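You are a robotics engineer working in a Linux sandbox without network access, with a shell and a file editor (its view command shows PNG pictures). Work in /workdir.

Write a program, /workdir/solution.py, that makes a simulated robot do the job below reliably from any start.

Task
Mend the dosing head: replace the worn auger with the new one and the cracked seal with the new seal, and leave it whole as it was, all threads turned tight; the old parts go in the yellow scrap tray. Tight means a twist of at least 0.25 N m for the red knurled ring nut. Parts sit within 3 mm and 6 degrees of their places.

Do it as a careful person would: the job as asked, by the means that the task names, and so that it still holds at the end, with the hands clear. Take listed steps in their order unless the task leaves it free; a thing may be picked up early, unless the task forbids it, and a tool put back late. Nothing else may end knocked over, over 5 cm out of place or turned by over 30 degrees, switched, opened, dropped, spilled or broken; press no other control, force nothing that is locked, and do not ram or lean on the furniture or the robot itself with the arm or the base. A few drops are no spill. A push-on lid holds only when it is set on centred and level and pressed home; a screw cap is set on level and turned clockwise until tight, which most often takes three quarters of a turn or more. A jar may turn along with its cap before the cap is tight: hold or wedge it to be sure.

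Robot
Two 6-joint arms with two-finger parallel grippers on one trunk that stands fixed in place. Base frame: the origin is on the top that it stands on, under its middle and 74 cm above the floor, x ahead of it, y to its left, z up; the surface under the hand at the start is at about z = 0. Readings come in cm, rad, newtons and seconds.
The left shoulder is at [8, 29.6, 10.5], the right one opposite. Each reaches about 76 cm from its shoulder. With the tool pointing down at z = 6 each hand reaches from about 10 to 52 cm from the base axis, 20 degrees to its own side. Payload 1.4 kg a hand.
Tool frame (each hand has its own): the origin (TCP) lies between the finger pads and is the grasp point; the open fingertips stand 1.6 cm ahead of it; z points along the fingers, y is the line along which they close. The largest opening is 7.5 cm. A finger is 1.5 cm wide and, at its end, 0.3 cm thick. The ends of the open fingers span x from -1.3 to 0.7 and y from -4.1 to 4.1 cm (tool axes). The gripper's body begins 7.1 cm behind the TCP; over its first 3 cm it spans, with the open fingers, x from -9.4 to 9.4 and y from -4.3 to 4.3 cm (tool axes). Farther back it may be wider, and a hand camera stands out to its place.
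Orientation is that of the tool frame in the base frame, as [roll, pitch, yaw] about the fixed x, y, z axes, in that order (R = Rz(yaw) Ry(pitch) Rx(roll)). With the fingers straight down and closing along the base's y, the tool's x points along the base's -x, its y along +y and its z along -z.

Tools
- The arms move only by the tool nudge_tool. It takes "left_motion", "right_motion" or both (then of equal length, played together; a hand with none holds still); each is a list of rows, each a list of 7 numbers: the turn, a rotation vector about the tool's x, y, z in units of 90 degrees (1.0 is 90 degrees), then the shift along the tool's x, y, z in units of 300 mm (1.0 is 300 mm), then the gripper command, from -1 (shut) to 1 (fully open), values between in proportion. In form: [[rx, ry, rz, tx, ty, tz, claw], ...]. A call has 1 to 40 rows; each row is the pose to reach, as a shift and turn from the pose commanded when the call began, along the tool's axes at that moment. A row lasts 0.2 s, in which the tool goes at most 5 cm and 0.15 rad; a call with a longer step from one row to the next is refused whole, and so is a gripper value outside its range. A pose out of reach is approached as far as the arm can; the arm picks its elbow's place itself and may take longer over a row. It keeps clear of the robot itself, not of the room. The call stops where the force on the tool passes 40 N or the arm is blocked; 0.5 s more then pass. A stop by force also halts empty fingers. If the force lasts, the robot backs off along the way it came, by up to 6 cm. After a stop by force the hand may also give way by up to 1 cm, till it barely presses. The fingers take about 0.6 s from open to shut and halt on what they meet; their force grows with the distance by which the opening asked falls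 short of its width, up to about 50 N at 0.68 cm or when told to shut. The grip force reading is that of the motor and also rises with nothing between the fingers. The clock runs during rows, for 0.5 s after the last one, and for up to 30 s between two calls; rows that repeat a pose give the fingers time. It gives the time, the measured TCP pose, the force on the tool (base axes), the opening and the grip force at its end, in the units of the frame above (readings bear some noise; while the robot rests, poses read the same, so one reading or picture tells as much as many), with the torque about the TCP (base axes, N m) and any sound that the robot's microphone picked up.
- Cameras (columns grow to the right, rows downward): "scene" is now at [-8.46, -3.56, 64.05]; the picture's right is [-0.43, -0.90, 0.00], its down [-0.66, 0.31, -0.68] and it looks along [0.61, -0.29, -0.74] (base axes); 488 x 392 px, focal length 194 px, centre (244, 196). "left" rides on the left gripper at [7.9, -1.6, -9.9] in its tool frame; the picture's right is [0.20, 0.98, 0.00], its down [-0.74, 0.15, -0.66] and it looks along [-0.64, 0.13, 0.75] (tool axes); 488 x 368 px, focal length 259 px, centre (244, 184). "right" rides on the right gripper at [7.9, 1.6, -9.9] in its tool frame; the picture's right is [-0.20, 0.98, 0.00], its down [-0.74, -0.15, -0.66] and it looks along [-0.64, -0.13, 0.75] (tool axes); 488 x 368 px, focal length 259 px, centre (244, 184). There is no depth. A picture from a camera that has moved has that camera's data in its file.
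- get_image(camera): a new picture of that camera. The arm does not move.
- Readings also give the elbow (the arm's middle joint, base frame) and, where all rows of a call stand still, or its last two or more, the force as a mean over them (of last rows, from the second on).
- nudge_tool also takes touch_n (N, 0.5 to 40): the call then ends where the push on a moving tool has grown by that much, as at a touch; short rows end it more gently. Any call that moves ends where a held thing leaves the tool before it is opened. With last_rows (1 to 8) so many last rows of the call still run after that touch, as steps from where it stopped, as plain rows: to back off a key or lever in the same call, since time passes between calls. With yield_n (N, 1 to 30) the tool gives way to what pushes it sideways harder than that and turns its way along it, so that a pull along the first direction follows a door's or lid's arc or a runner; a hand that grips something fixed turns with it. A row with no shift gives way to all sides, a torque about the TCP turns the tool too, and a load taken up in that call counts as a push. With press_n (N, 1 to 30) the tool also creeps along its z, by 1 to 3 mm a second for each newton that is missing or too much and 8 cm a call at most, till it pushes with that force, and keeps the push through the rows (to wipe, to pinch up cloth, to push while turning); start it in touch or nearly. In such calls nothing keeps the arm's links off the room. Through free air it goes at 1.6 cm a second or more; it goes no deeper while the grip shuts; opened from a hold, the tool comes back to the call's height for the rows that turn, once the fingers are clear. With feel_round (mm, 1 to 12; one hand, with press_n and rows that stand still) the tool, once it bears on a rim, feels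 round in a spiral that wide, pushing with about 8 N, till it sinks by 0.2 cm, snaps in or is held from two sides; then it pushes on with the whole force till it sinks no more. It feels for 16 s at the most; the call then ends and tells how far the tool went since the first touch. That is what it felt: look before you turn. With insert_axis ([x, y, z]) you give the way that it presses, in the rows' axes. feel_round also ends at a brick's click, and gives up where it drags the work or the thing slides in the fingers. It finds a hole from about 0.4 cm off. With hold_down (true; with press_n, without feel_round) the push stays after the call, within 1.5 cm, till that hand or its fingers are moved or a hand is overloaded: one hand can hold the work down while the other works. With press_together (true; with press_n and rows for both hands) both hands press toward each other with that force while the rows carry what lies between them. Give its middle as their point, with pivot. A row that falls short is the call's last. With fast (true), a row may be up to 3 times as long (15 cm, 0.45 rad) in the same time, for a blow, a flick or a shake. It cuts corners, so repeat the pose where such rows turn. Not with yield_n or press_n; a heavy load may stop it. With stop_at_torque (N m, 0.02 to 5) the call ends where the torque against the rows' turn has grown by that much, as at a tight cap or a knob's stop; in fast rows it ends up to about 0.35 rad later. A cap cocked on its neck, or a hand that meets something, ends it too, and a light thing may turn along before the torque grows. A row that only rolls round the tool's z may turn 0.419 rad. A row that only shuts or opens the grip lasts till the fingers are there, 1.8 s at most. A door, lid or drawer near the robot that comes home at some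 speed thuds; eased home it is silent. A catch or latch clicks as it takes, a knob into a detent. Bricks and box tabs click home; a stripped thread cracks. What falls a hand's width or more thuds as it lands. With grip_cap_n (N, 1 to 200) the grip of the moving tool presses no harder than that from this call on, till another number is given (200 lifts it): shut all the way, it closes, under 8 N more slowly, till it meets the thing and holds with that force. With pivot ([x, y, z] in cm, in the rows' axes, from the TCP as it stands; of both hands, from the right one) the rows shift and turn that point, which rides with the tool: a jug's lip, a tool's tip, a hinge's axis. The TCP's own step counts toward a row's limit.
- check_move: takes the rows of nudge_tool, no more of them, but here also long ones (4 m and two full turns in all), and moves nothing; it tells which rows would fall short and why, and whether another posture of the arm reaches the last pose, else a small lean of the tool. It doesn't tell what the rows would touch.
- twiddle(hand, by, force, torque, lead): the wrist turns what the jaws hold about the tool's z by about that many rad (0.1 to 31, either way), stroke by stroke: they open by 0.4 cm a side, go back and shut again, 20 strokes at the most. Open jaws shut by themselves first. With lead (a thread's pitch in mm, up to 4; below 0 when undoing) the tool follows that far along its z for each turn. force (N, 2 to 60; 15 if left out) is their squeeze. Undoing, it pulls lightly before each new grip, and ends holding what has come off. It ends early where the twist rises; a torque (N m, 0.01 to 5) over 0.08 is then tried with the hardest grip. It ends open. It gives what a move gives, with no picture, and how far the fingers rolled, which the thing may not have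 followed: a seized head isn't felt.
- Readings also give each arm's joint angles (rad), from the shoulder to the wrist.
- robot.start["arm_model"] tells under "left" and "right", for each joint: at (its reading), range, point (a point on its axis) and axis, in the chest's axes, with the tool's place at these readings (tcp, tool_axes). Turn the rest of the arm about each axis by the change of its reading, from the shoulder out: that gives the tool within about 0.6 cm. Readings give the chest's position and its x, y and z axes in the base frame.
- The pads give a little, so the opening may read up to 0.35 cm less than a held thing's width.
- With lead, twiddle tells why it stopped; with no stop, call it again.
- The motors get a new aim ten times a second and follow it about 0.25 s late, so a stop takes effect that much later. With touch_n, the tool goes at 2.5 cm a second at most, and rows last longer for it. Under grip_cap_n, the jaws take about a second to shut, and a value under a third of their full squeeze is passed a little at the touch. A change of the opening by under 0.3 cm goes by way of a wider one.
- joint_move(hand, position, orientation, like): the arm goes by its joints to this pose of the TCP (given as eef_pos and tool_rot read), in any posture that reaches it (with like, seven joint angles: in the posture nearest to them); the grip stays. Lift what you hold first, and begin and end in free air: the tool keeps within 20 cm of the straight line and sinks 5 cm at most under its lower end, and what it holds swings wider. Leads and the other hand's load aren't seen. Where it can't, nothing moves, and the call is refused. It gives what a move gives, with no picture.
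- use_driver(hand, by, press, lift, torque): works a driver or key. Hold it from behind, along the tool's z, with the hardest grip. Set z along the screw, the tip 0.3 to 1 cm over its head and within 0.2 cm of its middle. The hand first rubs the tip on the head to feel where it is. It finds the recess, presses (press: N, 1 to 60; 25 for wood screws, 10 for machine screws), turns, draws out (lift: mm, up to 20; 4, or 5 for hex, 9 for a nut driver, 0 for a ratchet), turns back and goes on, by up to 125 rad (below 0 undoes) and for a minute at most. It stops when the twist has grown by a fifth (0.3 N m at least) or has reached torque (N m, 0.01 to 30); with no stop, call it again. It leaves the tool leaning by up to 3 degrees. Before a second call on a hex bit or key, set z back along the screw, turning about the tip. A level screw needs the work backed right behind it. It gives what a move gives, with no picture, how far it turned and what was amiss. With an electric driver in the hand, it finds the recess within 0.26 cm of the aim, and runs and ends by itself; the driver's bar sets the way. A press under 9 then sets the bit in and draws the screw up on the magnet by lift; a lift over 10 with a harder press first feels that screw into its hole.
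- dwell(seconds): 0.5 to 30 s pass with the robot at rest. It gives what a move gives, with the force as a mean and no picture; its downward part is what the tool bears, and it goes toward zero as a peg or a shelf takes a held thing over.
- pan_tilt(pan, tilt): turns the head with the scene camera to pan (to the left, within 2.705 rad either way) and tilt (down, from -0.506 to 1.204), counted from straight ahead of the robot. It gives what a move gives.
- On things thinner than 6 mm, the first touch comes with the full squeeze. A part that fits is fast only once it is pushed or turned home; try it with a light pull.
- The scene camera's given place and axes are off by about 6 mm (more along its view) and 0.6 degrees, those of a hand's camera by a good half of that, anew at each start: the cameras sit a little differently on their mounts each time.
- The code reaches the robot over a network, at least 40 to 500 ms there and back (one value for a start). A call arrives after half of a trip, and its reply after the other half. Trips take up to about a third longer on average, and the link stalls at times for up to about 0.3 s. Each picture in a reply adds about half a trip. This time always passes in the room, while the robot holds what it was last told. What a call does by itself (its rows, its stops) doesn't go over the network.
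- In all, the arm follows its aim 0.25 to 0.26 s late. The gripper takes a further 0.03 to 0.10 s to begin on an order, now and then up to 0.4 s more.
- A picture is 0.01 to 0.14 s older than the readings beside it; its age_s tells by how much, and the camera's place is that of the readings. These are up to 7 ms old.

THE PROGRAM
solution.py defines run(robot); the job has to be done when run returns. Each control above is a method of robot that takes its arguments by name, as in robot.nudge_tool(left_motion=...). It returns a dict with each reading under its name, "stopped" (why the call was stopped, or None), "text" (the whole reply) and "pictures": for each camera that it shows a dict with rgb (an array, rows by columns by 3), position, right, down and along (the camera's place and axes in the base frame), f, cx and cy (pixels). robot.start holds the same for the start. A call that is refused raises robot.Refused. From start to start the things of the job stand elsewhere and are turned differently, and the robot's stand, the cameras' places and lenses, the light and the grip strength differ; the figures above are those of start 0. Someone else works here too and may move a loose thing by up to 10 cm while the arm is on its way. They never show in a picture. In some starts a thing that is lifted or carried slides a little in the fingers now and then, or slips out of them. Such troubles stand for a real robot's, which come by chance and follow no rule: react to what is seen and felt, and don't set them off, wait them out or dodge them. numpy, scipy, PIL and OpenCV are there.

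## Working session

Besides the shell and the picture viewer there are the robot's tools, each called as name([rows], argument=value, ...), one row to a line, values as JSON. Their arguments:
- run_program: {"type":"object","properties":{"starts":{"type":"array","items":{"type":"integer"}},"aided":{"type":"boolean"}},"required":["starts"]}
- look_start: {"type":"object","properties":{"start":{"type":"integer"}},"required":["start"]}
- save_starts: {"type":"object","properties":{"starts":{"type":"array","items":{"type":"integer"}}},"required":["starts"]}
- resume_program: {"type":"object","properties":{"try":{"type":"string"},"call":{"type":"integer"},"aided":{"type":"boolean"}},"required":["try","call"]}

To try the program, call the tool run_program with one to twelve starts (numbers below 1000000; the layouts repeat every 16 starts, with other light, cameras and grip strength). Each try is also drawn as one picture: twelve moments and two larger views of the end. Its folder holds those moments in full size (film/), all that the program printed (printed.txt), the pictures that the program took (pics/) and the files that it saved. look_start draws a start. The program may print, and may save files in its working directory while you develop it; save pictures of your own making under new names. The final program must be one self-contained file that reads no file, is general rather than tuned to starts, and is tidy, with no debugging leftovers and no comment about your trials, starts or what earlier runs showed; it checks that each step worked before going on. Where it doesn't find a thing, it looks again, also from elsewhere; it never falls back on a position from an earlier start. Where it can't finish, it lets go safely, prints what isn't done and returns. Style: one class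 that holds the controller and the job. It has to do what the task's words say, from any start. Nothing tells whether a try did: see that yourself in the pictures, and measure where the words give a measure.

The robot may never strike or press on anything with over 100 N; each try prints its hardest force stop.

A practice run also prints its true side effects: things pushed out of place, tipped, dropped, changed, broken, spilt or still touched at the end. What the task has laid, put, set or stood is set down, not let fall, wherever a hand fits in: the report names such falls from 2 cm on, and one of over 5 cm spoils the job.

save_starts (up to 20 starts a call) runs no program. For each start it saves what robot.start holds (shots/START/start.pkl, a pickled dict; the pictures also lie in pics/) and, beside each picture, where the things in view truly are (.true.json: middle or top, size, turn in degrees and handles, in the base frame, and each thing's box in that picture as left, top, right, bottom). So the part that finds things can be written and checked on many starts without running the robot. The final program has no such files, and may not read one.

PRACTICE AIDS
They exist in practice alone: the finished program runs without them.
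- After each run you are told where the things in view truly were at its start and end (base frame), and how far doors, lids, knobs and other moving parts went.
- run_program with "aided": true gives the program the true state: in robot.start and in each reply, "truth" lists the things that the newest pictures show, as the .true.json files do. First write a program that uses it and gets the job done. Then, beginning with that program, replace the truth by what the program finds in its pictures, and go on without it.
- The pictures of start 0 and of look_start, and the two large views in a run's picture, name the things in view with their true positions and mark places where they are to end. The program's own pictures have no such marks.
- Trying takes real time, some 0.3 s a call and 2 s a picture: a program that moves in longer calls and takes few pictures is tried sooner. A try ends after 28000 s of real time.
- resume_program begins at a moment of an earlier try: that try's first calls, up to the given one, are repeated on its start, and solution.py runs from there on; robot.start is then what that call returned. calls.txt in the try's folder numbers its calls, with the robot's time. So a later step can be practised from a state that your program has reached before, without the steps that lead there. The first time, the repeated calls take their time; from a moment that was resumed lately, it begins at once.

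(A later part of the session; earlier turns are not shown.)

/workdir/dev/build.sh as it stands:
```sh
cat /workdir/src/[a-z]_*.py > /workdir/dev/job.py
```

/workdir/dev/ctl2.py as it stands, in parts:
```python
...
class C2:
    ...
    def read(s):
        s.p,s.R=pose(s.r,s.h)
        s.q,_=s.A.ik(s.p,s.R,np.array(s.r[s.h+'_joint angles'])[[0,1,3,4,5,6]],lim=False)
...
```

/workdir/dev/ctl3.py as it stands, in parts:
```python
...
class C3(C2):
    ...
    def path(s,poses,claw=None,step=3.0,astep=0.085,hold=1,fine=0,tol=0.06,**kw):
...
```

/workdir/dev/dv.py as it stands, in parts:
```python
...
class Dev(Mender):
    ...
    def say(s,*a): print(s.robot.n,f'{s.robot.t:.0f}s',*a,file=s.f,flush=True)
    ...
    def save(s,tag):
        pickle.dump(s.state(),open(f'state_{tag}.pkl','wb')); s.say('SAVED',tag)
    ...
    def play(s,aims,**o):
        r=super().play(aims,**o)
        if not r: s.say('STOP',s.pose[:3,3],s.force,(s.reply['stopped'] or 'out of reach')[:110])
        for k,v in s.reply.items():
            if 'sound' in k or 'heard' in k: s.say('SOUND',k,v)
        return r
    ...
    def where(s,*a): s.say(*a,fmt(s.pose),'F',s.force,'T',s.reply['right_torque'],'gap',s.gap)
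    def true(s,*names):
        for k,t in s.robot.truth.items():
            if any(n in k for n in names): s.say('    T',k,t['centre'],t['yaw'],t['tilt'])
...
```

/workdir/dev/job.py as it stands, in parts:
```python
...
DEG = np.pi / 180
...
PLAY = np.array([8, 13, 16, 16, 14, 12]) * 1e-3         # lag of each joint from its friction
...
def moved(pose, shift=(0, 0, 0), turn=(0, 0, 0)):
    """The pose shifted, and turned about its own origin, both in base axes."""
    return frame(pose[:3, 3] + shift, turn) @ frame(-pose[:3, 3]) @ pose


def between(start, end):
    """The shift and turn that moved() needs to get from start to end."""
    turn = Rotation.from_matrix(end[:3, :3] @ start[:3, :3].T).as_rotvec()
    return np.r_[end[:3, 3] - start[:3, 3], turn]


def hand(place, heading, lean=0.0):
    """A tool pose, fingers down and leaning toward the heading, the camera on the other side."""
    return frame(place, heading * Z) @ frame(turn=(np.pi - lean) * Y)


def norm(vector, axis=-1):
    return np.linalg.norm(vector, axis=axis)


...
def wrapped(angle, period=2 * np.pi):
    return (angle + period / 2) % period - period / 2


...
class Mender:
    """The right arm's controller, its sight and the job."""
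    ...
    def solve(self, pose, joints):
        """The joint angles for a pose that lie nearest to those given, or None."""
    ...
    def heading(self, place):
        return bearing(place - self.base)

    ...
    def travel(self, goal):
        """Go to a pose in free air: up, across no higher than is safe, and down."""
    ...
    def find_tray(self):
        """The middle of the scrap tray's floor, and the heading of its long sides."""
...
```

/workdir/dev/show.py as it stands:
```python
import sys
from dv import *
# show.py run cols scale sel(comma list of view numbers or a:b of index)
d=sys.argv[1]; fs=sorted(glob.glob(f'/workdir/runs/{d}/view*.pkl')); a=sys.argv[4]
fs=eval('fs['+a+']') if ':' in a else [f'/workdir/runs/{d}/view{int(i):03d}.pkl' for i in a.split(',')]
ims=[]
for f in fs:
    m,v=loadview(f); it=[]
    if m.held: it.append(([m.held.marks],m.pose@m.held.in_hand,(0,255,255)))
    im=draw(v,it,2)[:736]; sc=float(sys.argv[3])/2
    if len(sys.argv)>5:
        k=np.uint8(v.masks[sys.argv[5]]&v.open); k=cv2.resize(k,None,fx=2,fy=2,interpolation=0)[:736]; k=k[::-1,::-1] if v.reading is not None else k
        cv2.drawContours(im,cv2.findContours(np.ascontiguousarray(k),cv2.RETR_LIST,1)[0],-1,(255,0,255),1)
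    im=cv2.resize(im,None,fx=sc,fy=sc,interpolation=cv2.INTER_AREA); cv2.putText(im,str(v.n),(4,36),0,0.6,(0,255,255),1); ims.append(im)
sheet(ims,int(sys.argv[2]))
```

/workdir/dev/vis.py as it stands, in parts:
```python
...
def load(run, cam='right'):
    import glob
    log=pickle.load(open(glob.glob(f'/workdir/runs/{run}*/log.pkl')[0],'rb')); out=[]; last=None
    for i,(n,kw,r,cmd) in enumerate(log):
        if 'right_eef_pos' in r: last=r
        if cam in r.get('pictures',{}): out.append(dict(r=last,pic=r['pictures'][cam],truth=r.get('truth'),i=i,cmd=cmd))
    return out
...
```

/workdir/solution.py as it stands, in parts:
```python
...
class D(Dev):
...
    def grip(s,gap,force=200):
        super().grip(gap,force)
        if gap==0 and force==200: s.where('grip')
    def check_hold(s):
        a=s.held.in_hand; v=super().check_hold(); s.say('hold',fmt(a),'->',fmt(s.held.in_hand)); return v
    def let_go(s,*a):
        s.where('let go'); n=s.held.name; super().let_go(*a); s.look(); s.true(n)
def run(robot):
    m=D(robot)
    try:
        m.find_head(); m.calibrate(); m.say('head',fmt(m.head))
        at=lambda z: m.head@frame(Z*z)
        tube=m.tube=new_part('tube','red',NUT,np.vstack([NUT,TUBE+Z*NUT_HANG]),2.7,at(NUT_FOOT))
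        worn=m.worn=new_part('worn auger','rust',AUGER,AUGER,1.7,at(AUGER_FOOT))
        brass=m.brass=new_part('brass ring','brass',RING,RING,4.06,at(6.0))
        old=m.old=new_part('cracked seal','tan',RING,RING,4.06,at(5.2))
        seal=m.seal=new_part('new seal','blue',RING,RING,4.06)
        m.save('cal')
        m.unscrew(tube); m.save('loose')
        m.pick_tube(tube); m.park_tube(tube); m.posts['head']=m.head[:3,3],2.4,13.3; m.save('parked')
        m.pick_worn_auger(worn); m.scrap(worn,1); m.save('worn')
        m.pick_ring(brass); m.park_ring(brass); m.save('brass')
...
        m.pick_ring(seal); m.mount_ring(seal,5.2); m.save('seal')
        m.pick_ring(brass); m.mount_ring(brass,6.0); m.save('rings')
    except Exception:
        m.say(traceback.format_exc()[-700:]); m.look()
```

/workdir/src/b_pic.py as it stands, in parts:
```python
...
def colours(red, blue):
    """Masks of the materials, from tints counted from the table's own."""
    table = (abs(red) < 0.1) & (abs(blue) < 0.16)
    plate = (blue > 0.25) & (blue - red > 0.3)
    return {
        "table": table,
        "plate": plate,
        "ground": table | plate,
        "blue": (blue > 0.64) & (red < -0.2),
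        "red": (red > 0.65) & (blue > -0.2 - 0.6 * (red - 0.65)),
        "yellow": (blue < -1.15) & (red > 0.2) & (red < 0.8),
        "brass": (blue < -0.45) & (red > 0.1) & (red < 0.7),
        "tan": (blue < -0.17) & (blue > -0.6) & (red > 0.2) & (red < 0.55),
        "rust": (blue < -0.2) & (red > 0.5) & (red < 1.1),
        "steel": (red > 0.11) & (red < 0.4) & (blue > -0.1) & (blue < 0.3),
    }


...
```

```bash
cd /workdir; python - <<'E'
s=open('src/b_pic.py').read()
s=s.replace('''        "yellow": (blue < -1.15) & (red > 0.2) & (red < 0.8),
        "brass":''','''        "yellow":''')
open('src/b_pic.py','w').write(s)
s=open('solution.py').read()
s=s.replace("'brass ring','brass'","'brass ring','yellow'").replace("4.06","4.1").replace("TRACE=('sight','free_spot','find_tray','sight_plate','roomiest')","TRACE=('sight','sight_plate')")
s=s.replace("m.save('rings')\n","""m.save('rings')
""")
open('solution.py','w').write(s)
E
sh dev/build.sh; cd dev; python - <<'E'
from dv import *
import json
for st in range(16):
    S=pickle.load(open(f'../shots/{st}/start.pkl','rb'))
    class R:
        start=S
        def get_image(s,camera): return S
    m=Mender(R()); T=[t for t in json.load(open(glob.glob(f'../shots/{st}/pics/*scene*.true.json')[0]))['things'] if 'tray' in t['name']][0]
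    try: p,a=m.find_tray(); print((p-T['top'])[:2],round(np.degrees(wrapped(a,np.pi))-T['yaw']),end=' ')
    except Setback: print('fail')
E
```

```text
[-0.31 -0.3 ] 0 [-0.22 -1.38] 0 [0.54 0.11] 0 [0.54 0.09] -1 [0.3  0.61] 0 [0.05 0.11] 0 [1.05 0.09] 0 [-0.95  0.34] 0 [ 0.29 -0.67] 1 [0.79 0.34] -1 [ 0.05 -0.4 ] -1 [0.3  0.12] 0 [ 0.81 -0.9 ] -1 [-0.2  -0.66] 0 [ 0.55 -0.14] 0 [0.8 0.1] 0 
```

run_program(starts=[5,12,0], aided=true)

```text
start 5: the program ran to its end; ended at 286 s after 186 calls; force stops 0; side effects: dh ring is still touched; picture: runs/024_start5/film.png
truly, at the start (base frame, cm): new seal middle [42.3, -16.1, 0.4], turned 66.0 degrees; dosing tube middle [33.6, -20.2, 10.4], turned -45.0 degrees; new auger middle [53.9, -36.9, 1.0], turned 121.0 degrees; red knurled ring nut middle [33.6, -20.2, 6.1], turned -45.0 degrees; yellow scrap tray top [18.7, -4.6, 0.4], turned -45.0 degrees; nail brush middle [38.9, 29.0, 1.7], turned -53.0 degrees; auger holder middle [49.8, -28.9, 1.3], turned -8.0 degrees; torch middle [26.2, 38.9, 2.2], turned -31.0 degrees; leaflet middle [56.3, -3.2, 13.3], turned -53.0 degrees; yellow scrap tray middle [18.7, -4.6, 1.8], turned -45.0 degrees
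truly, at the end (base frame, cm): new seal middle [33.6, -20.1, 5.6], turned 80.0 degrees; brass backing ring middle [32.8, -20.3, 8.7], turned -74.0 degrees; dosing tube middle [30.5, -36.5, 3.6], turned -72.0 degrees; new auger middle [53.9, -36.9, 1.0], turned 121.0 degrees; red knurled ring nut middle [30.5, -36.6, 1.7], turned 44.0 degrees; worn auger middle [16.3, -2.0, 1.4], turned -44.0 degrees; cracked seal middle [21.3, -6.5, 0.8], turned -19.0 degrees; yellow scrap tray top [18.5, -4.4, 0.4], turned -45.0 degrees; nail brush middle [38.9, 29.0, 1.7], turned -53.0 degrees; auger holder middle [49.8, -28.9, 1.3], turned -8.0 degrees; torch middle [26.2, 38.9, 2.2], turned -31.0 degrees; yellow scrap tray middle [18.5, -4.4, 1.8], turned -45.0 degrees; leaflet middle [56.3, -3.2, 13.3], turned -53.0 degrees

start 12: the program ran to its end; ended at 338 s after 216 calls; force stops 1, the hardest at 40 N; side effects: dh ring is still touched; picture: runs/024_start12/film.png
truly, at the start (base frame, cm): new seal middle [48.1, -41.9, 0.4], turned 60.0 degrees; dosing tube middle [33.6, -20.2, 10.4], turned -45.0 degrees; new auger middle [31.5, -26.0, 1.8], turned -145.0 degrees; red knurled ring nut middle [33.6, -20.2, 6.1], turned -45.0 degrees; yellow scrap tray top [18.7, -4.6, 0.4], turned -45.0 degrees; nail brush middle [38.9, 29.0, 1.7], turned -53.0 degrees; auger holder middle [49.5, -28.3, 1.3], turned -45.0 degrees; torch middle [26.2, 38.9, 2.2], turned -31.0 degrees; leaflet middle [60.9, -6.5, 13.3], turned -49.0 degrees; yellow scrap tray middle [18.7, -4.6, 1.8], turned -45.0 degrees
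truly, at the end (base frame, cm): new seal middle [33.6, -20.2, 5.6], turned 95.0 degrees; brass backing ring middle [32.9, -20.4, 9.0], turned -12.0 degrees; dosing tube middle [29.9, -35.9, 3.6], turned -74.0 degrees; new auger middle [31.5, -26.0, 1.8], turned -145.0 degrees; red knurled ring nut middle [29.8, -35.9, 1.7], turned 10.0 degrees; worn auger middle [16.8, -3.7, 1.4], turned -46.0 degrees; cracked seal middle [21.1, -7.1, 0.8], turned -17.0 degrees; yellow scrap tray top [18.3, -4.3, 0.4], turned -45.0 degrees; nail brush middle [38.9, 29.0, 1.7], turned -53.0 degrees; auger holder middle [49.5, -28.3, 1.3], turned -45.0 degrees; torch middle [26.2, 38.9, 2.2], turned -31.0 degrees; yellow scrap tray middle [18.3, -4.3, 1.8], turned -45.0 degrees; leaflet middle [60.9, -6.5, 13.3], turned -49.0 degrees

start 0: the program ran to its end; ended at 217 s after 115 calls; force stops 0; side effects: none; picture: runs/024_start0/film.png
truly, at the start (base frame, cm): new seal middle [29.8, -34.7, 0.4], turned -44.0 degrees; dosing tube middle [40.7, -27.2, 10.4], turned -45.0 degrees; new auger middle [60.9, -37.2, 0.9], turned 84.0 degrees; red knurled ring nut middle [40.7, -27.2, 6.1], turned -45.0 degrees; yellow scrap tray top [25.8, -11.7, 0.4], turned -45.0 degrees; nail brush middle [46.0, 21.9, 1.7], turned -53.0 degrees; torch middle [33.2, 31.8, 2.2], turned -31.0 degrees; yellow scrap tray middle [25.8, -11.7, 1.8], turned -45.0 degrees; auger holder middle [52.8, -35.2, 1.3], turned -27.0 degrees
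truly, at the end (base frame, cm): new seal middle [29.8, -34.8, 0.4], turned -42.0 degrees; new auger middle [60.9, -37.2, 0.9], turned 84.0 degrees; red knurled ring nut middle [30.3, -38.7, 2.2], turned 110.0 degrees; worn auger middle [28.0, -14.2, 1.4], turned -45.0 degrees; cracked seal middle [40.6, -27.2, 5.6], turned -43.0 degrees; yellow scrap tray top [25.8, -11.7, 0.4], turned -45.0 degrees; nail brush middle [46.0, 21.9, 1.7], turned -53.0 degrees; yellow scrap tray middle [25.8, -11.7, 1.8], turned -45.0 degrees; torch middle [33.2, 31.8, 2.2], turned -31.0 degrees; auger holder middle [52.8, -35.2, 1.3], turned -27.0 degrees; leaflet middle [63.6, -16.9, 13.3], turned -52.0 degrees
```

```bash
cd /workdir; for f in runs/024*/dev.txt; do echo $f; grep -v "sight\|hold\|SAVED" $f | cut -c1-150; done; grep -B1 -A7 "settle" runs/024_start5/moves.txt | grep -v nudge | head -40
```

```text
runs/024_start0/dev.txt
15 29s head <39.90 -27.25 0.00|z 0.00 0.00 1.00|x@-45>
56 117s grip <40.07 -27.22 12.61|z 0.50 0.06 -0.86|x@-176> F [1.33 0.49 0.54] T [-0.01, 0.0, -0.01] gap 2.67
62 131s let go <29.84 -38.88 6.58|z 0.47 -0.15 -0.87|x@158> F [-2.1  1.6  8.4] T [0.28, 0.14, 0.04] gap 2.66
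65 134s     T dosing tube [30.4, -39.1, 4.0] -70.0 13
73 147s grip <39.86 -27.29 11.80|z 0.77 0.07 -0.64|x@-176> F [ 1.94  0.59 -0.18] T [-0.05, 0.01, 0.02] gap 1.77
80 160s let go <28.90 -12.67 4.40|z -0.13 -0.12 -0.98|x@-135> F [1.4 0.8 5.9] T [-0.15, 0.21, 0.03] gap 1.77
83 165s     T worn auger [28.0, -14.2, 1.4] -45.0 90
93 180s grip <39.88 -27.22 8.37|z -0.00 -0.01 -1.00|x@-175> F [-2.78  0.09 -0.02] T [0.04, -0.04, -0.01] gap 4.09
97 190s let go <23.62 -48.03 2.39|z -0.02 0.02 -1.00|x@133> F [-0.6 -0.9  9. ] T [-0.14, -0.01, -0.01] gap 4.09
110 211s grip <39.89 -27.17 7.15|z 0.00 -0.00 -1.00|x@-176> F [ 2.83 -0.73  0.4 ] T [0.24, 0.1, -0.02] gap 4.31
114 217s STOP [ 32.87 -15.61  11.93] [-1.5 -2.3 -0.5] stopped in row 10 (right hand): the held thing left the tool; the commanded pose is now the meas
114 217s Traceback (most recent call last):
  File "solution.py", line 27, in run
    m.pick_ring(old); m.scrap(old,-1); m.save('old')
                      ~~~~~~~^^^^^^^^
  File "/workdir/dev/job.py", line 895, in scrap
    self.travel(moved(goal, Z * 5))
    ~~~~~~~~~~~^^^^^^^^^^^^^^^^^^^^
  File "/workdir/dev/job.py", line 512, in travel
    raise Setback(f"the arm was stopped on its way: {self.reply['stopped']}")
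job.Setback: the arm was stopped on its way: stopped in row 10 (right hand): the held thing left the tool; the commanded pose is now the measured one

runs/024_start12/dev.txt
15 26s head <33.67 -20.69 0.00|z 0.00 0.00 1.00|x@-45>
58 109s grip <33.71 -20.80 12.63|z 0.48 0.17 -0.86|x@-161> F [1.29 0.96 1.21] T [-0.07, 0.03, -0.03] gap 2.65
64 123s let go <29.98 -36.49 5.84|z 0.48 -0.13 -0.87|x@164> F [-1.5  1.1  5.2] T [-0.01, 0.08, -0.06] gap 2.65
67 127s     T dosing tube [29.9, -35.9, 3.6] -74.0 0
73 137s grip <33.69 -20.72 11.85|z 0.73 0.25 -0.64|x@-161> F [0.76 0.95 1.46] T [-0.01, 0.07, -0.02] gap 1.81
80 148s let go <18.80 -2.30 4.51|z -0.13 -0.13 -0.98|x@-135> F [1.9 1.9 7.1] T [-0.22, 0.09, -0.01] gap 1.81
83 152s     T worn auger [16.9, -3.8, 1.4] -46.0 90
91 163s grip <33.79 -20.70 8.00|z 0.01 0.00 -1.00|x@-162> F [-0.45 -0.27  2.11] T [0.01, -0.07, 0.0] gap 4.05
95 172s let go <24.30 -46.74 2.17|z -0.00 0.02 -1.00|x@136> F [-0.2 -1.8  8.7] T [-0.14, 0.05, 0.01] gap 4.04
108 190s STOP [ 33.77 -20.59   7.26] [2.36 0.75 2.53] stopped in row 1 (right hand): the force on the tool passed its limit at 40 N (the readings are 
108 190s grip <33.77 -20.59 7.26|z 0.01 0.00 -1.00|x@-161> F [2.36 0.75 2.53] T [0.02, 0.03, 0.01] gap 4.0
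115 199s let go <21.68 -7.52 2.50|z 0.00 -0.00 -1.00|x@-135> F [1.9 1.1 6.2] T [0.01, 0.1, 0.02] gap 4.0
118 202s     T cracked seal [21.1, -7.1, 0.8] -17.0 0
128 219s grip <47.93 -42.83 2.17|z 0.00 -0.00 -1.00|x@163> F [ 1.5  -0.04  0.92] T [-0.02, -0.06, 0.01] gap 4.12
160 262s let go <33.76 -20.75 7.18|z 0.01 0.01 -1.00|x@-162> F [0.4 0.3 2.4] T [-0.02, 0.04, -0.02] gap 4.12
163 265s     T new seal [33.6, -20.2, 5.6] 95.0 0
173 282s grip <23.83 -46.79 2.01|z -0.01 -0.00 -1.00|x@107> F [ 0.64 -0.6   4.51] T [-0.01, -0.01, -0.05] gap 4.0
215 338s Traceback (most recent call last):
  File "solution.py", line 29, in run
    m.pick_ring(brass); m.mount_ring(brass,6.0); m.save('rings')
                        ~~~~~~~~~~~~^^^^^^^^^^^
  File "/workdir/dev/job.py", line 873, in mount_ring
    raise Setback(f"the {ring.name} would not go over the spigot")
job.Setback: the brass ring would not go over the spigot

runs/024_start5/dev.txt
15 26s head <32.68 -20.53 0.00|z 0.00 0.00 1.00|x@-45>
58 107s grip <32.83 -20.67 12.55|z 0.48 0.16 -0.86|x@-161> F [1.54 1.03 0.85] T [-0.04, 0.02, 0.03] gap 2.67
64 120s let go <29.90 -37.12 5.77|z 0.44 -0.12 -0.89|x@163> F [-1.2  1.2  4.8] T [-0.04, 0.05, 0.01] gap 2.67
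67 123s     T dosing tube [30.5, -36.5, 3.6] -72.0 0
73 133s grip <32.68 -20.55 11.72|z 0.73 0.25 -0.64|x@-161> F [0.31 0.81 1.58] T [-0.04, 0.06, -0.03] gap 1.77
80 143s let go <17.73 -1.28 4.37|z -0.13 -0.12 -0.98|x@-134> F [2.4 0.5 6.1] T [-0.17, 0.08, 0.02] gap 1.77
83 147s     T worn auger [16.5, -2.1, 1.3] -44.0 90
91 158s grip <32.79 -20.50 8.02|z 0.01 0.01 -1.00|x@-161> F [-0.02  0.06  2.71] T [-0.01, -0.11, -0.02] gap 4.05
95 166s let go <22.49 -45.35 2.11|z 0.00 0.03 -1.00|x@136> F [-0.2 -1.4  8.9] T [-0.15, 0.06, 0.04] gap 4.05
106 183s grip <32.74 -20.55 7.19|z -0.00 0.00 -1.00|x@-161> F [ 0.22 -0.04  2.97] T [-0.04, -0.04, 0.02] gap 4.05
113 192s let go <20.60 -6.86 2.54|z -0.00 -0.01 -1.00|x@-135> F [ 0.6 -0.7  5.4] T [0.04, 0.01, 0.0] gap 4.05
116 194s     T cracked seal [21.3, -6.5, 0.8] -19.0 0
126 209s grip <41.44 -15.74 2.07|z 0.18 0.02 -0.98|x@-174> F [-0.45  0.93  4.43] T [-0.05, 0.01, -0.04] gap 3.99
134 220s let go <32.77 -20.52 7.23|z 0.08 0.03 -1.00|x@-161> F [0.3 0.4 5. ] T [-0.07, 0.13, -0.02] gap 3.99
137 222s     T new seal [33.6, -20.1, 5.6] 80.0 0
147 238s grip <22.30 -45.48 1.96|z -0.00 -0.01 -1.00|x@167> F [-0.1   0.51  5.06] T [0.09, 0.0, -0.05] gap 4.04
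185 286s Traceback (most recent call last):
  File "solution.py", line 29, in run
    m.pick_ring(brass); m.mount_ring(brass,6.0); m.save('rings')
                        ~~~~~~~~~~~~^^^^^^^^^^^
  File "/workdir/dev/job.py", line 873, in mount_ring
    raise Setback(f"the {ring.name} would not go over the spigot")
job.Setback: the brass ring would not go over the spigot

    settle [ 3.41  1.05 -1.04  0.24 -0.61  0.16] joints [ -0.34   3.35  -1.83 -12.99  -0.45  -3.22] lead [  4.08   9.64  16.   -16.   -13.55  -8.77]
       cmd [  0.   -33.67  13.89  -0.     0.     0.  ]
    after  [ 0.25  0.06 -3.07  0.06 -0.01  0.28] joints [  0.12   2.46   9.22 -12.13  -0.89  -4.74] lead [  3.62 -23.04  18.68 -16.77 -13.09  -7.25]
       cmd [  0.   -12.92   2.04  -0.     0.     0.  ]
    after  [ 0.04 -0.14 -2.49  0.09 -0.12  0.33] joints [ -0.1   -0.74  10.45 -12.14  -0.87  -5.96] lead [  3.83 -22.74  16.83 -15.99 -13.12  -6.03]
       cmd [ 0.   -9.03  0.    0.    0.   19.88]
--
    settle [ 0.87  1.21 -0.04  0.19 -0.31 -0.05] joints [ 2.83 -0.83  2.84 -8.27  0.78  3.89] lead [ -5.56 -12.14  16.   -16.    13.23   8.09]
       cmd [ 0.   -6.42  4.59 -0.    5.38  0.  ]
    after  [ 0.66  0.63  1.1   0.33 -0.63 -0.14] joints [ 0.72 -7.79  5.35 -9.83 -0.06  3.66] lead [ -3.42 -11.58  18.07 -14.44  19.47   8.34]
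       cmd [ 0.   -0.    3.49  0.    2.09  0.  ]
    after  [-0.73 -0.18 -1.27  0.08 -0.47 -0.25] joints [  2.14 -10.18  14.98 -12.91   4.55   4.93] lead [ -4.84 -10.59   9.77 -11.27  11.48   7.05]
       cmd [ 0.   -5.32  0.   -3.08  0.    0.  ]
--
    settle [ 0.16  0.18  1.8   0.23 -0.45 -0.42] joints [ 3.75 -6.89  1.2  -2.99  7.81  8.01] lead [ -8.    -6.05  16.   -16.   -14.   -12.  ]
       cmd [-0.    0.    6.36 -5.23 -1.23 -6.14]
    after  [-0.25 -0.4  -0.87  0.01 -0.27 -0.24] joints [ 1.78 -5.16  8.44 -7.77  5.53  2.75] lead [ -6.04  -7.82  15.11 -16.41 -12.99 -12.86]
--
    settle [ 1.58  0.22  1.95  0.36 -0.99 -0.02] joints [ -1.08 -12.44   4.38 -10.4   -0.18  -0.78] lead [  8.  13.  16. -16.  14.  12.]
       cmd [ 0.    3.45  5.37 -0.    0.    2.8 ]
    after  [ 0.31 -0.08 -0.17  0.09 -0.54 -0.19] joints [ -0.15  -7.59   8.42 -10.23   1.65   3.15] lead [  7.07  11.64  17.28 -16.14  12.18  10.86]
--
    settle [ 1.   -0.2   0.69 -0.01 -0.14  0.31] joints [-0.4   0.58 -3.9   0.97  0.9  -5.84] lead [ -4.89  12.4   16.   -16.   -14.    -6.15]
       cmd [ 0.    0.    3.12 -0.   -1.66 20.69]
    after  [0.2  0.01 0.29 0.18 0.03 0.25] joints [-1.18  0.08 -1.34  0.81 -3.13 -5.61] lead [ -4.1   12.91  16.54 -15.81 -11.62  14.31]
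--
    settle [-1.04  0.69 -0.16 -0.09  0.36  0.04] joints [ 2.26  3.36 -4.3   7.51 -0.52  1.75] lead [  5.74   9.61  16.   -16.    14.     3.32]
       cmd [ 0.    0.    0.   -3.1   5.62  0.  ]
    after  [-0.95  0.5  -0.26 -0.09  0.36  0.04] joints [ 1.7   3.56 -4.19  7.18 -0.63  1.2 ] lead [  6.3    9.41  15.88 -18.77  19.72   3.87]
       cmd [ 0.    0.    0.   -3.01  4.42  0.  ]
    after  [-0.94  0.5  -0.17 -0.08  0.25  0.09] joints [ 1.98  1.78 -1.9   4.75 -0.18  0.39] lead [  6.02  11.21  13.57 -16.56  17.98   4.69]
       cmd [ 0.    0.    0.   -2.93  4.38  0.  ]
--
    settle [-2.58 -0.76 -1.91 -0.19  0.22  0.18] joints [ 1.74 -4.87 13.61 -4.01  1.67 -1.47] lead [ -8.    13.   -16.    16.   -14.   -10.51]
       cmd [-0.    1.36 -9.85  0.   -0.    0.  ]
    after  [-0.7  -0.07  0.46 -0.05 -0.04  0.18] joints [ 1.38 -3.07  1.64  1.11  0.82 -1.86] lead [ -7.64  12.49 -13.8   10.85 -13.15 -10.13]
       cmd [ 0.    4.43 -2.65  0.    0.    0.  ]
    after  [-0.5  -0.07  0.46 -0.05 -0.04  0.18] joints [ 1.16 -2.37  0.83  1.21  0.79 -2.08] lead [ -7.43  16.22 -17.84  15.9  -13.12  -9.92]
--
    settle [-0.26  1.28  0.02 -0.2  -0.13 -0.23] joints [ 3.38 -7.18  6.98 -3.74  1.27  7.39] lead [  2.75  13.    16.   -16.    12.74   4.62]
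```

```bash
cd /workdir; sed -n '/^14[4-9] /p;/^15[0-9] /p;/^16[0-9] /p' runs/024_start5/dev.txt | cut -c1-150; sed -n '/^150 /,/^166 /p' runs/024_start5/moves.txt | grep -v cmd | cut -c1-110; sed -n '/^110 /,/^114 /p' runs/024_start0/moves.txt | cut -c1-130;  cd dev; python show.py 024_start5 3 1 151,158,186; cp ../pics/z.png ../pics/a.png; python show.py 024_start0 3 1 105,112,115; python -c "
import cv2,numpy as np; cv2.imwrite('../pics/z.png',np.vstack([cv2.imread('../pics/a.png'),cv2.imread('../pics/z.png')]))"
```

```text
147 238s grip <22.30 -45.48 1.96|z -0.00 -0.01 -1.00|x@167> F [-0.1   0.51  5.06] T [0.09, 0.0, -0.05] gap 4.04
149 240s hold <0.10 0.04 1.74|z 0.00 -0.02 -1.00|x@-85> -> <-0.04 -0.03 1.85|z 0.01 -0.01 -1.00|x@-85>
151 244s hold <-0.04 -0.03 1.85|z 0.01 -0.01 -1.00|x@-85> -> <-0.12 -0.06 1.92|z -0.00 -0.01 -1.00|x@-85>
151 244s sight_plate -> <32.41 -20.60 0.20|z 0.00 0.01 1.00|x@-45>
158 252s hold <-0.12 -0.06 1.92|z -0.00 -0.01 -1.00|x@-85> -> <-0.19 -0.07 1.96|z -0.03 -0.01 -1.00|x@-85>
158 252s sight_plate -> <32.44 -20.72 0.22|z 0.00 0.00 1.00|x@-45>
166 262s hold <-0.19 -0.07 1.96|z -0.03 -0.01 -1.00|x@-85> -> <-0.25 -0.10 2.00|z -0.06 -0.02 -1.00|x@-85>
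166 262s sight_plate -> <32.40 -20.48 0.19|z 0.00 0.00 1.00|x@-45>
150 nudge_tool 244s [33.08, -19.83, 11.68] [-3.129, 0.024, -2.831] F [-2.27, -1.34, -2.04] T [0.06, -0.02, 0.0
152 nudge_tool 245s [33.35, -19.85, 9.29] [-3.131, 0.042, -2.831] F [2.7, 1.3, 0.8] T [-0.04, 0.02, 0.04] gap 
    settle [ 2.98  0.81 -0.89 -0.39 -0.53  0.23] joints [ 4.64  6.03 -4.67 -7.71  9.69  0.46] lead [ -8. -13. 
153 nudge_tool 246s [33.18, -19.9, 9.16] [-3.137, 0.038, -2.829] F [2.1, 1.9, 0.5] T [-0.01, 0.01, -0.02] gap 
    after  [ 1.28  0.33 -2.19 -0.13 -0.21  0.35] joints [  2.15   3.41   4.19 -10.28   3.35  -4.  ] lead [ -9.
154 nudge_tool 247s [33.02, -19.9, 9.38] [-3.14, 0.046, -2.833] F [2.3, 1.0, -1.0] T [-0.02, 0.03, 0.03] gap 4
    after  [-0.35  0.32 -0.09  0.17 -0.59  0.12] joints [  2.05 -10.74  11.43 -11.43   0.86  -0.12] lead [ -7.
155 nudge_tool 250s [32.97, -19.9, 8.79] [-3.142, 0.048, -2.84] F [0.8, 0.6, 10.7] T [-0.08, -0.12, 0.07] gap 
156 nudge_tool 251s [32.75, -19.99, 9.86] [-3.14, 0.037, -2.84] F [-0.8, 0.0, -2.2] T [-0.01, 0.02, -0.02] gap
157 nudge_tool 252s [33.3, -19.85, 11.79] [-3.14, 0.033, -2.834] F [-2.9, -0.57, -1.95] T [-0.01, -0.02, -0.01
159 nudge_tool 254s [33.27, -20.1, 9.08] [3.142, 0.056, -2.839] F [2.0, 1.4, -0.2] T [-0.02, 0.0, -0.03] gap 4
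    settle [ 1.88  1.08 -3.65 -0.32  0.41  0.31] joints [ 3.38 17.57 -4.93 -3.98  2.78 -2.15] lead [ -8.  -13.
160 nudge_tool 255s [33.3, -20.22, 9.49] [3.14, 0.077, -2.845] F [2.2, 0.5, -0.4] T [-0.05, 0.0, -0.02] gap 4.
    after  [ 2.1  -0.1   0.25  0.14 -0.7  -0.03] joints [ -1.62  -4.21   2.32 -10.5    1.69  -1.22] lead [ -6.
161 nudge_tool 256s [32.98, -20.29, 9.47] [3.133, 0.079, -2.847] F [2.1, 1.5, 0.5] T [-0.02, 0.02, -0.02] gap 
    after  [-1.12 -0.78 -0.02  0.56 -0.69 -0.12] joints [ -4.17 -18.53  19.64 -15.8   -5.24  -1.77] lead [ -5.
162 nudge_tool 257s [33.0, -20.28, 9.46] [3.133, 0.079, -2.847] F [2.0, 0.6, 0.5] T [0.0, 0.01, -0.02] gap 4.0
    after  [-0.92 -0.68 -0.12  0.56 -0.69 -0.12] joints [ -4.08 -17.65  19.03 -16.06  -5.24  -1.68] lead [ -5.
163 nudge_tool 259s [33.1, -20.1, 8.76] [3.137, 0.075, -2.841] F [1.5, 0.6, 10.0] T [0.1, 0.0, -0.01] gap 4.04
164 nudge_tool 260s [32.84, -20.3, 9.83] [-3.14, 0.061, -2.839] F [-0.6, -0.5, -2.4] T [0.06, -0.04, -0.04] ga
165 nudge_tool 262s [33.22, -19.83, 11.99] [3.138, 0.063, -2.84] F [-2.09, -1.42, -1.67] T [0.02, -0.03, 0.02]
167 nudge_tool 263s [32.99, -19.71, 9.26] [-3.135, 0.08, -2.829] F [3.2, -0.1, 0.5] T [0.02, 0.04, 0.01] gap 4
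    settle [ 2.85  0.25 -2.02 -0.26  0.36 -0.2 ] joints [ -1.79  18.25 -12.04   1.39   2.1    1.58] lead [  8.
168 nudge_tool 264s [32.75, -19.77, 9.48] [-3.134, 0.095, -2.827] F [2.6, 1.3, 0.5] T [0.04, 0.06, 0.01] gap 4
    after  [ 0.43 -0.38  0.03 -0.05 -0.47 -0.09] joints [ 0.24 -5.74  5.62 -7.19  3.85  1.54] lead [ 8.76 -5.7
169 nudge_tool 266s [32.64, -19.62, 8.8] [-3.136, 0.103, -2.824] F [2.0, 0.2, 10.7] T [-0.13, -0.06, 0.04] gap
170 nudge_tool 268s [32.39, -19.71, 10.1] [-3.138, 0.089, -2.824] F [0.0, -0.6, -1.6] T [-0.06, -0.03, 0.01] g
171 nudge_tool 269s [33.13, -19.92, 11.67] [-3.139, 0.079, -2.836] F [-2.56, -0.23, -1.75] T [-0.02, -0.02, -0
173 nudge_tool 271s [33.34, -19.76, 9.53] [-3.131, 0.096, -2.838] F [-0.5, -1.5, 0.1] T [0.0, 0.02, -0.01] gap
    settle [ 3.1   1.27  0.51  0.31 -0.72 -0.16] joints [ -0.27  -0.26  -3.41 -10.04  -0.41   2.51] lead [  8.
174 nudge_tool 272s [33.08, -19.86, 9.33] [-3.128, 0.087, -2.838] F [1.9, 0.2, -0.3] T [-0.02, 0.0, 0.01] gap 
    after  [ 0.53  0.27 -1.41 -0.01 -0.29 -0.17] joints [ 0.96 -1.38  6.68 -9.81  2.2   3.77] lead [  6.77 -17
175 nudge_tool 273s [32.93, -19.89, 9.11] [-3.128, 0.084, -2.841] F [2.6, -0.9, 0.0] T [-0.02, 0.03, -0.03] ga
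    after  [-0.95 -0.02 -3.6  -0.07 -0.13 -0.34] joints [  1.37  -3.29  17.97 -16.15   2.31   7.19] lead [  6.
176 nudge_tool 274s [33.03, -19.91, 9.44] [-3.126, 0.098, -2.829] F [1.5, 0.2, 0.6] T [0.03, 0.01, -0.05] gap 
    after  [ 0.03 -0.24 -0.41  0.08 -0.91  0.34] joints [  2.2  -14.39  16.45 -17.57   4.04  -4.02] lead [  5.
177 nudge_tool 276s [33.02, -20.0, 8.77] [-3.129, 0.092, -2.842] F [0.8, -0.2, 9.2] T [0.04, -0.06, 0.0] gap 4
178 nudge_tool 277s [32.73, -20.06, 9.84] [-3.133, 0.077, -2.848] F [-0.2, 0.0, -2.7] T [-0.02, -0.04, 0.01] g
179 nudge_tool 279s [33.11, -19.85, 12.03] [-3.128, 0.08, -2.834] F [-2.62, -1.14, -1.75] T [0.04, 0.03, -0.04
181 nudge_tool 280s [32.95, -19.95, 9.31] [-3.124, 0.082, -2.831] F [1.8, 1.2, -0.2] T [0.01, 0.05, -0.02] gap
    settle [ 1.98  0.6  -1.57 -0.11  0.43  0.3 ] joints [ -0.28  15.45 -10.55   2.66  -1.08  -5.51] lead [  6.
182 nudge_tool 281s [32.85, -20.0, 9.51] [-3.122, 0.092, -2.836] F [2.1, 0.6, 0.1] T [0.02, 0.01, 0.0] gap 4.0
    after  [ 0.95  0.08  0.34 -0.06 -0.16  0.01] joints [ 0.23  1.31 -3.06 -0.45  1.92 -0.07] lead [  6.01 -11
183 nudge_tool 282s [32.8, -20.03, 9.47] [-3.122, 0.092, -2.836] F [2.9, 0.9, -0.3] T [-0.02, 0.0, 0.05] gap 4
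    after  [ 0.45 -0.21 -0.07 -0.06 -0.16  0.01] joints [-0.1  -0.67  0.82 -2.34  1.89 -0.39] lead [  6.34 -12
184 nudge_tool 284s [32.68, -20.03, 8.77] [-3.122, 0.105, -2.839] F [1.1, 0.1, 11.7] T [0.13, -0.03, 0.01] gap
185 nudge_tool 286s [32.58, -20.04, 9.98] [-3.122, 0.098, -2.841] F [-0.3, -0.2, -2.0] T [0.05, 0.0, 0.0] gap 
110 nudge_tool 211s [40.62, -27.16, 6.61] [-3.14, 0.016, -3.048] F [2.83, -0.73, 0.4] T [0.24, 0.1, -0.02] gap 4.31 49.7 
111 nudge_tool 213s [40.51, -27.15, 6.77] [-3.14, -0.009, -3.047] F [-7.3, -0.3, -20.2] T [-0.11, -0.28, -0.03] gap 4.31 50.0 
114 nudge_tool 217s [33.59, -15.26, 11.49] [-3.075, 0.059, -2.635] F [-1.5, -2.3, -0.5] T [0.08, 0.15, -0.07] gap 0.0 39.1 stopped
```

View /workdir/pics/z.png

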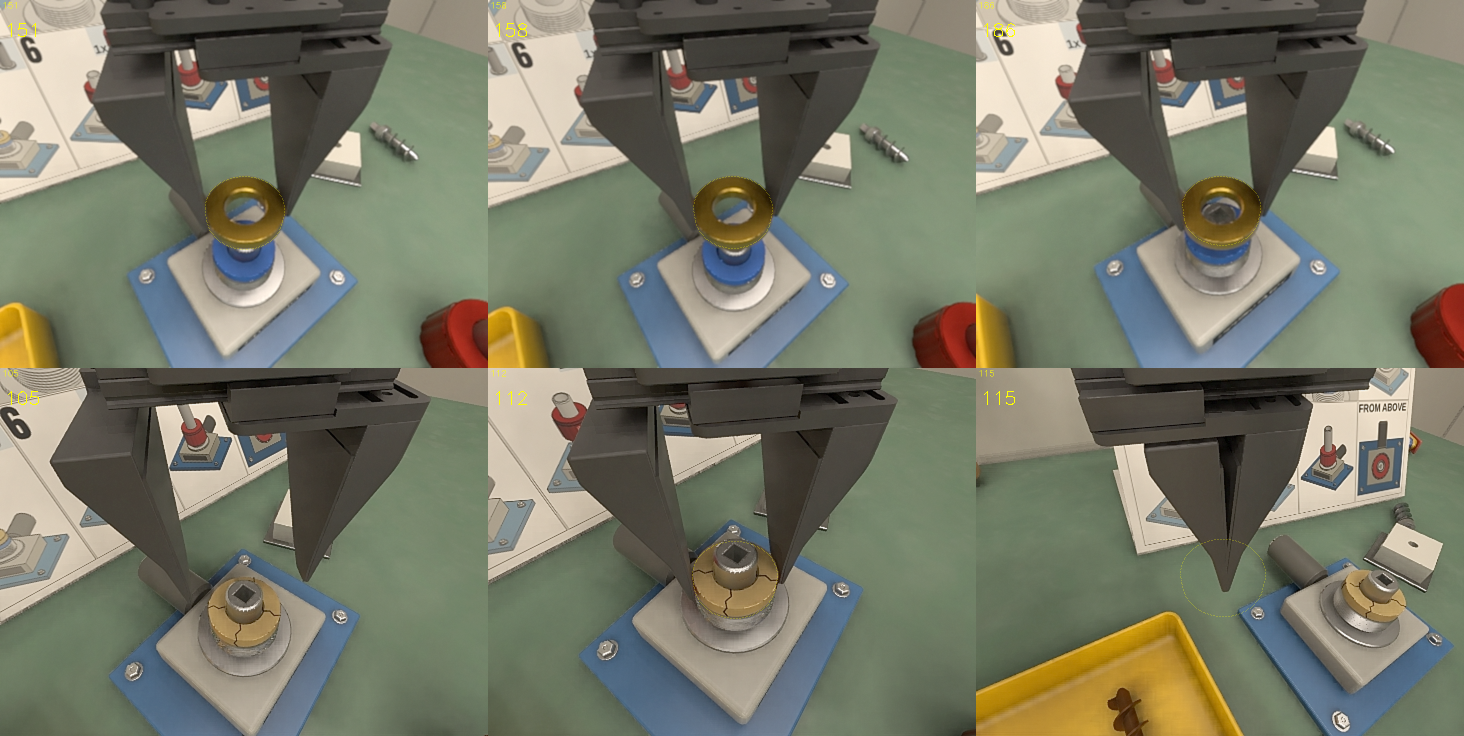

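```bash
cd /workdir; cp solution.py dev/sol_rings.py; cat > solution.py <<'E'
import sys, traceback; sys.path.insert(0, '/workdir/dev')
from dv import *
def run(robot):
    m=Dev(robot,'/workdir/runs/024_start5/view151.pkl')
    rng=np.random.default_rng(0)
    for name,prof in (('A',[1,1,0.5,0.2,0,0]),('B',[1,1,0.7,0.45,0.3,0.18,0.08,0,0]),('C',[1,0,0])):
      for k,(lean,z) in enumerate(((0,11),(58,16),(30,17))):
        goal=hand(m.head[:3,3]+Z*z+rng.normal(size=3)*0.3,m.heading(m.head[:3,3])+rng.normal()*0.2,lean*DEG)
        m.travel(goal)
        q=m.solve(goal,m.joints); s=np.where(m.solve(moved(goal,-Z),q)-q<0,-1,1)
        aim=q+s*PLAY; out=[]
        for i in range(4):
            m.play([aim-s*(2*PLAY+0.018)*p for p in prof])
            e=m.joints-q; out.append('%.1f'%(norm(between(goal,m.pose)[:3])*10)+str(np.round(e*1000).astype(int))); aim=aim-e
        m.say(name,lean,s,*out)
E
```

```text
(no output)
```

resume_program(try="024_start5", call=151, aided=true)

```text
start 5: the program crashed; ended at 262 s after 11 calls; force stops 1, the hardest at 50 N; side effects: none; picture: runs/025_start5/film.png
truly, at the start (base frame, cm): new seal middle [42.3, -16.1, 0.4], turned 66.0 degrees; dosing tube middle [33.6, -20.2, 10.4], turned -45.0 degrees; new auger middle [53.9, -36.9, 1.0], turned 121.0 degrees; red knurled ring nut middle [33.6, -20.2, 6.1], turned -45.0 degrees; yellow scrap tray top [18.7, -4.6, 0.4], turned -45.0 degrees; nail brush middle [38.9, 29.0, 1.7], turned -53.0 degrees; auger holder middle [49.8, -28.9, 1.3], turned -8.0 degrees; torch middle [26.2, 38.9, 2.2], turned -31.0 degrees; leaflet middle [56.3, -3.2, 13.3], turned -53.0 degrees; yellow scrap tray middle [18.7, -4.6, 1.8], turned -45.0 degrees
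truly, at the end (base frame, cm): new seal middle [43.8, -15.8, 0.4], turned 69.0 degrees; brass backing ring middle [23.3, -45.0, 0.4], turned -107.0 degrees; dosing tube middle [26.5, -37.6, 3.6], turned -101.0 degrees; red knurled ring nut middle [26.4, -37.5, 1.7], turned -10.0 degrees; worn auger middle [17.0, -2.4, 1.4], turned -46.0 degrees; cracked seal middle [21.0, -6.4, 0.8], turned -18.0 degrees; yellow scrap tray top [18.2, -4.1, 0.4], turned -45.0 degrees; nail brush middle [38.9, 29.0, 1.7], turned -53.0 degrees; torch middle [26.2, 38.9, 2.2], turned -31.0 degrees; yellow scrap tray middle [18.2, -4.1, 1.8], turned -45.0 degrees; leaflet middle [56.3, -3.2, 13.3], turned -53.0 degrees
Traceback (most recent call last):
  File "solution.py", line 9, in run
    m.travel(goal)
    ~~~~~~~~^^^^^^
  File "/workdir/dev/job.py", line 511, in travel
    if not self.track(way + [end]):
           ~~~~~~~~~~^^^^^^^^^^^^^
  File "/workdir/dev/job.py", line 416, in track
    done = self.play(aims + aims[-1:], **options)
  File "/workdir/dev/dv.py", line 46, in play
    r=super().play(aims,**o)
  File "/workdir/dev/job.py", line 394, in play
    self.note(self.robot.nudge_tool(right_motion=rows, **options))
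              ~~~~~~~~~~~~~~~~~~~~~^^^^^^^^^^^^^^^^^^^^^^^^^^^^^^
  File "/workdir/dev/dv.py", line 12, in call
    r=f(**kw); s.n+=1; s.t=r.get('time_s',s.t)
Refused: row 3 steps farther than a row can; nothing moved
```

```bash
cd /workdir; cat runs/025*/dev.txt runs/025*/printed.txt | cut -c1-220
```

```text
156 249s A 0 [ 1  1  1 -1  1  1] 123.3[ -24  329 -559   49   18  206] 47.7[  57    4  158 -170  -33   55] 16.8[ 18 -27  67 -19 -14  14] 5.0[ -1 -13   3  13   0   0]
161 261s A 58 [ 1 -1  1 -1  1  1] 113.3[ 146  374 -125 -434  330  177] 62.3[ 255   42  176 -349  194  194] 61.6[ 333 -185  148 -124  261  257] 54.8[ 138 -245   96 -125  114  251]
Traceback (most recent call last):
  File "solution.py", line 9, in run
    m.travel(goal)
    ~~~~~~~~^^^^^^
  File "/workdir/dev/job.py", line 511, in travel
    if not self.track(way + [end]):
           ~~~~~~~~~~^^^^^^^^^^^^^
  File "/workdir/dev/job.py", line 416, in track
    done = self.play(aims + aims[-1:], **options)
  File "/workdir/dev/dv.py", line 46, in play
    r=super().play(aims,**o)
  File "/workdir/dev/job.py", line 394, in play
    self.note(self.robot.nudge_tool(right_motion=rows, **options))
              ~~~~~~~~~~~~~~~~~~~~~^^^^^^^^^^^^^^^^^^^^^^^^^^^^^^
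  File "/workdir/dev/dv.py", line 12, in call
    r=f(**kw); s.n+=1; s.t=r.get('time_s',s.t)
Refused: row 3 steps farther than a row can; nothing moved
```

```bash
cd /workdir; sed -n '146,153p' runs/024_start5/calls.txt; wc -l runs/024_start5/calls.txt; head -3 runs/025*/calls.txt; sed -n '148,156p' runs/025*/calls.txt; head -3 runs/025*/moves.txt
```

```text
146 236.3 s nudge_tool
147 238.0 s nudge_tool
148 239.6 s nudge_tool
149 239.7 s get_image
150 243.8 s nudge_tool
151 243.9 s get_image
152 245.4 s nudge_tool
153 246.3 s nudge_tool
186 runs/024_start5/calls.txt
1 0.1 s get_image
2 4.3 s nudge_tool
3 4.4 s get_image
148 236.0 s nudge_tool
149 236.1 s get_image
150 240.2 s nudge_tool
151 240.3 s get_image
152 241.5 s nudge_tool
153 243.3 s nudge_tool
154 245.7 s nudge_tool
155 247.7 s nudge_tool
156 249.4 s nudge_tool
152 nudge_tool 242s [45.1, -16.2, 13.08] [3.095, 0.208, -3.047] F [0.27, 0.42, 1.08] T [-0.03, 0.01, -0.01] gap 0.01 42.7 
153 nudge_tool 243s [45.14, -16.26, 13.08] [3.103, 0.209, -3.051] F [-0.6, 0.1, 0.6] T [0.02, -0.01, 0.04] gap 0.01 42.8 
154 nudge_tool 246s [32.35, -17.77, 6.71] [3.097, 0.035, -2.813] F [-0.6, 0.3, 3.2] T [-0.02, 0.01, 0.02] gap 0.01 43.0 
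```

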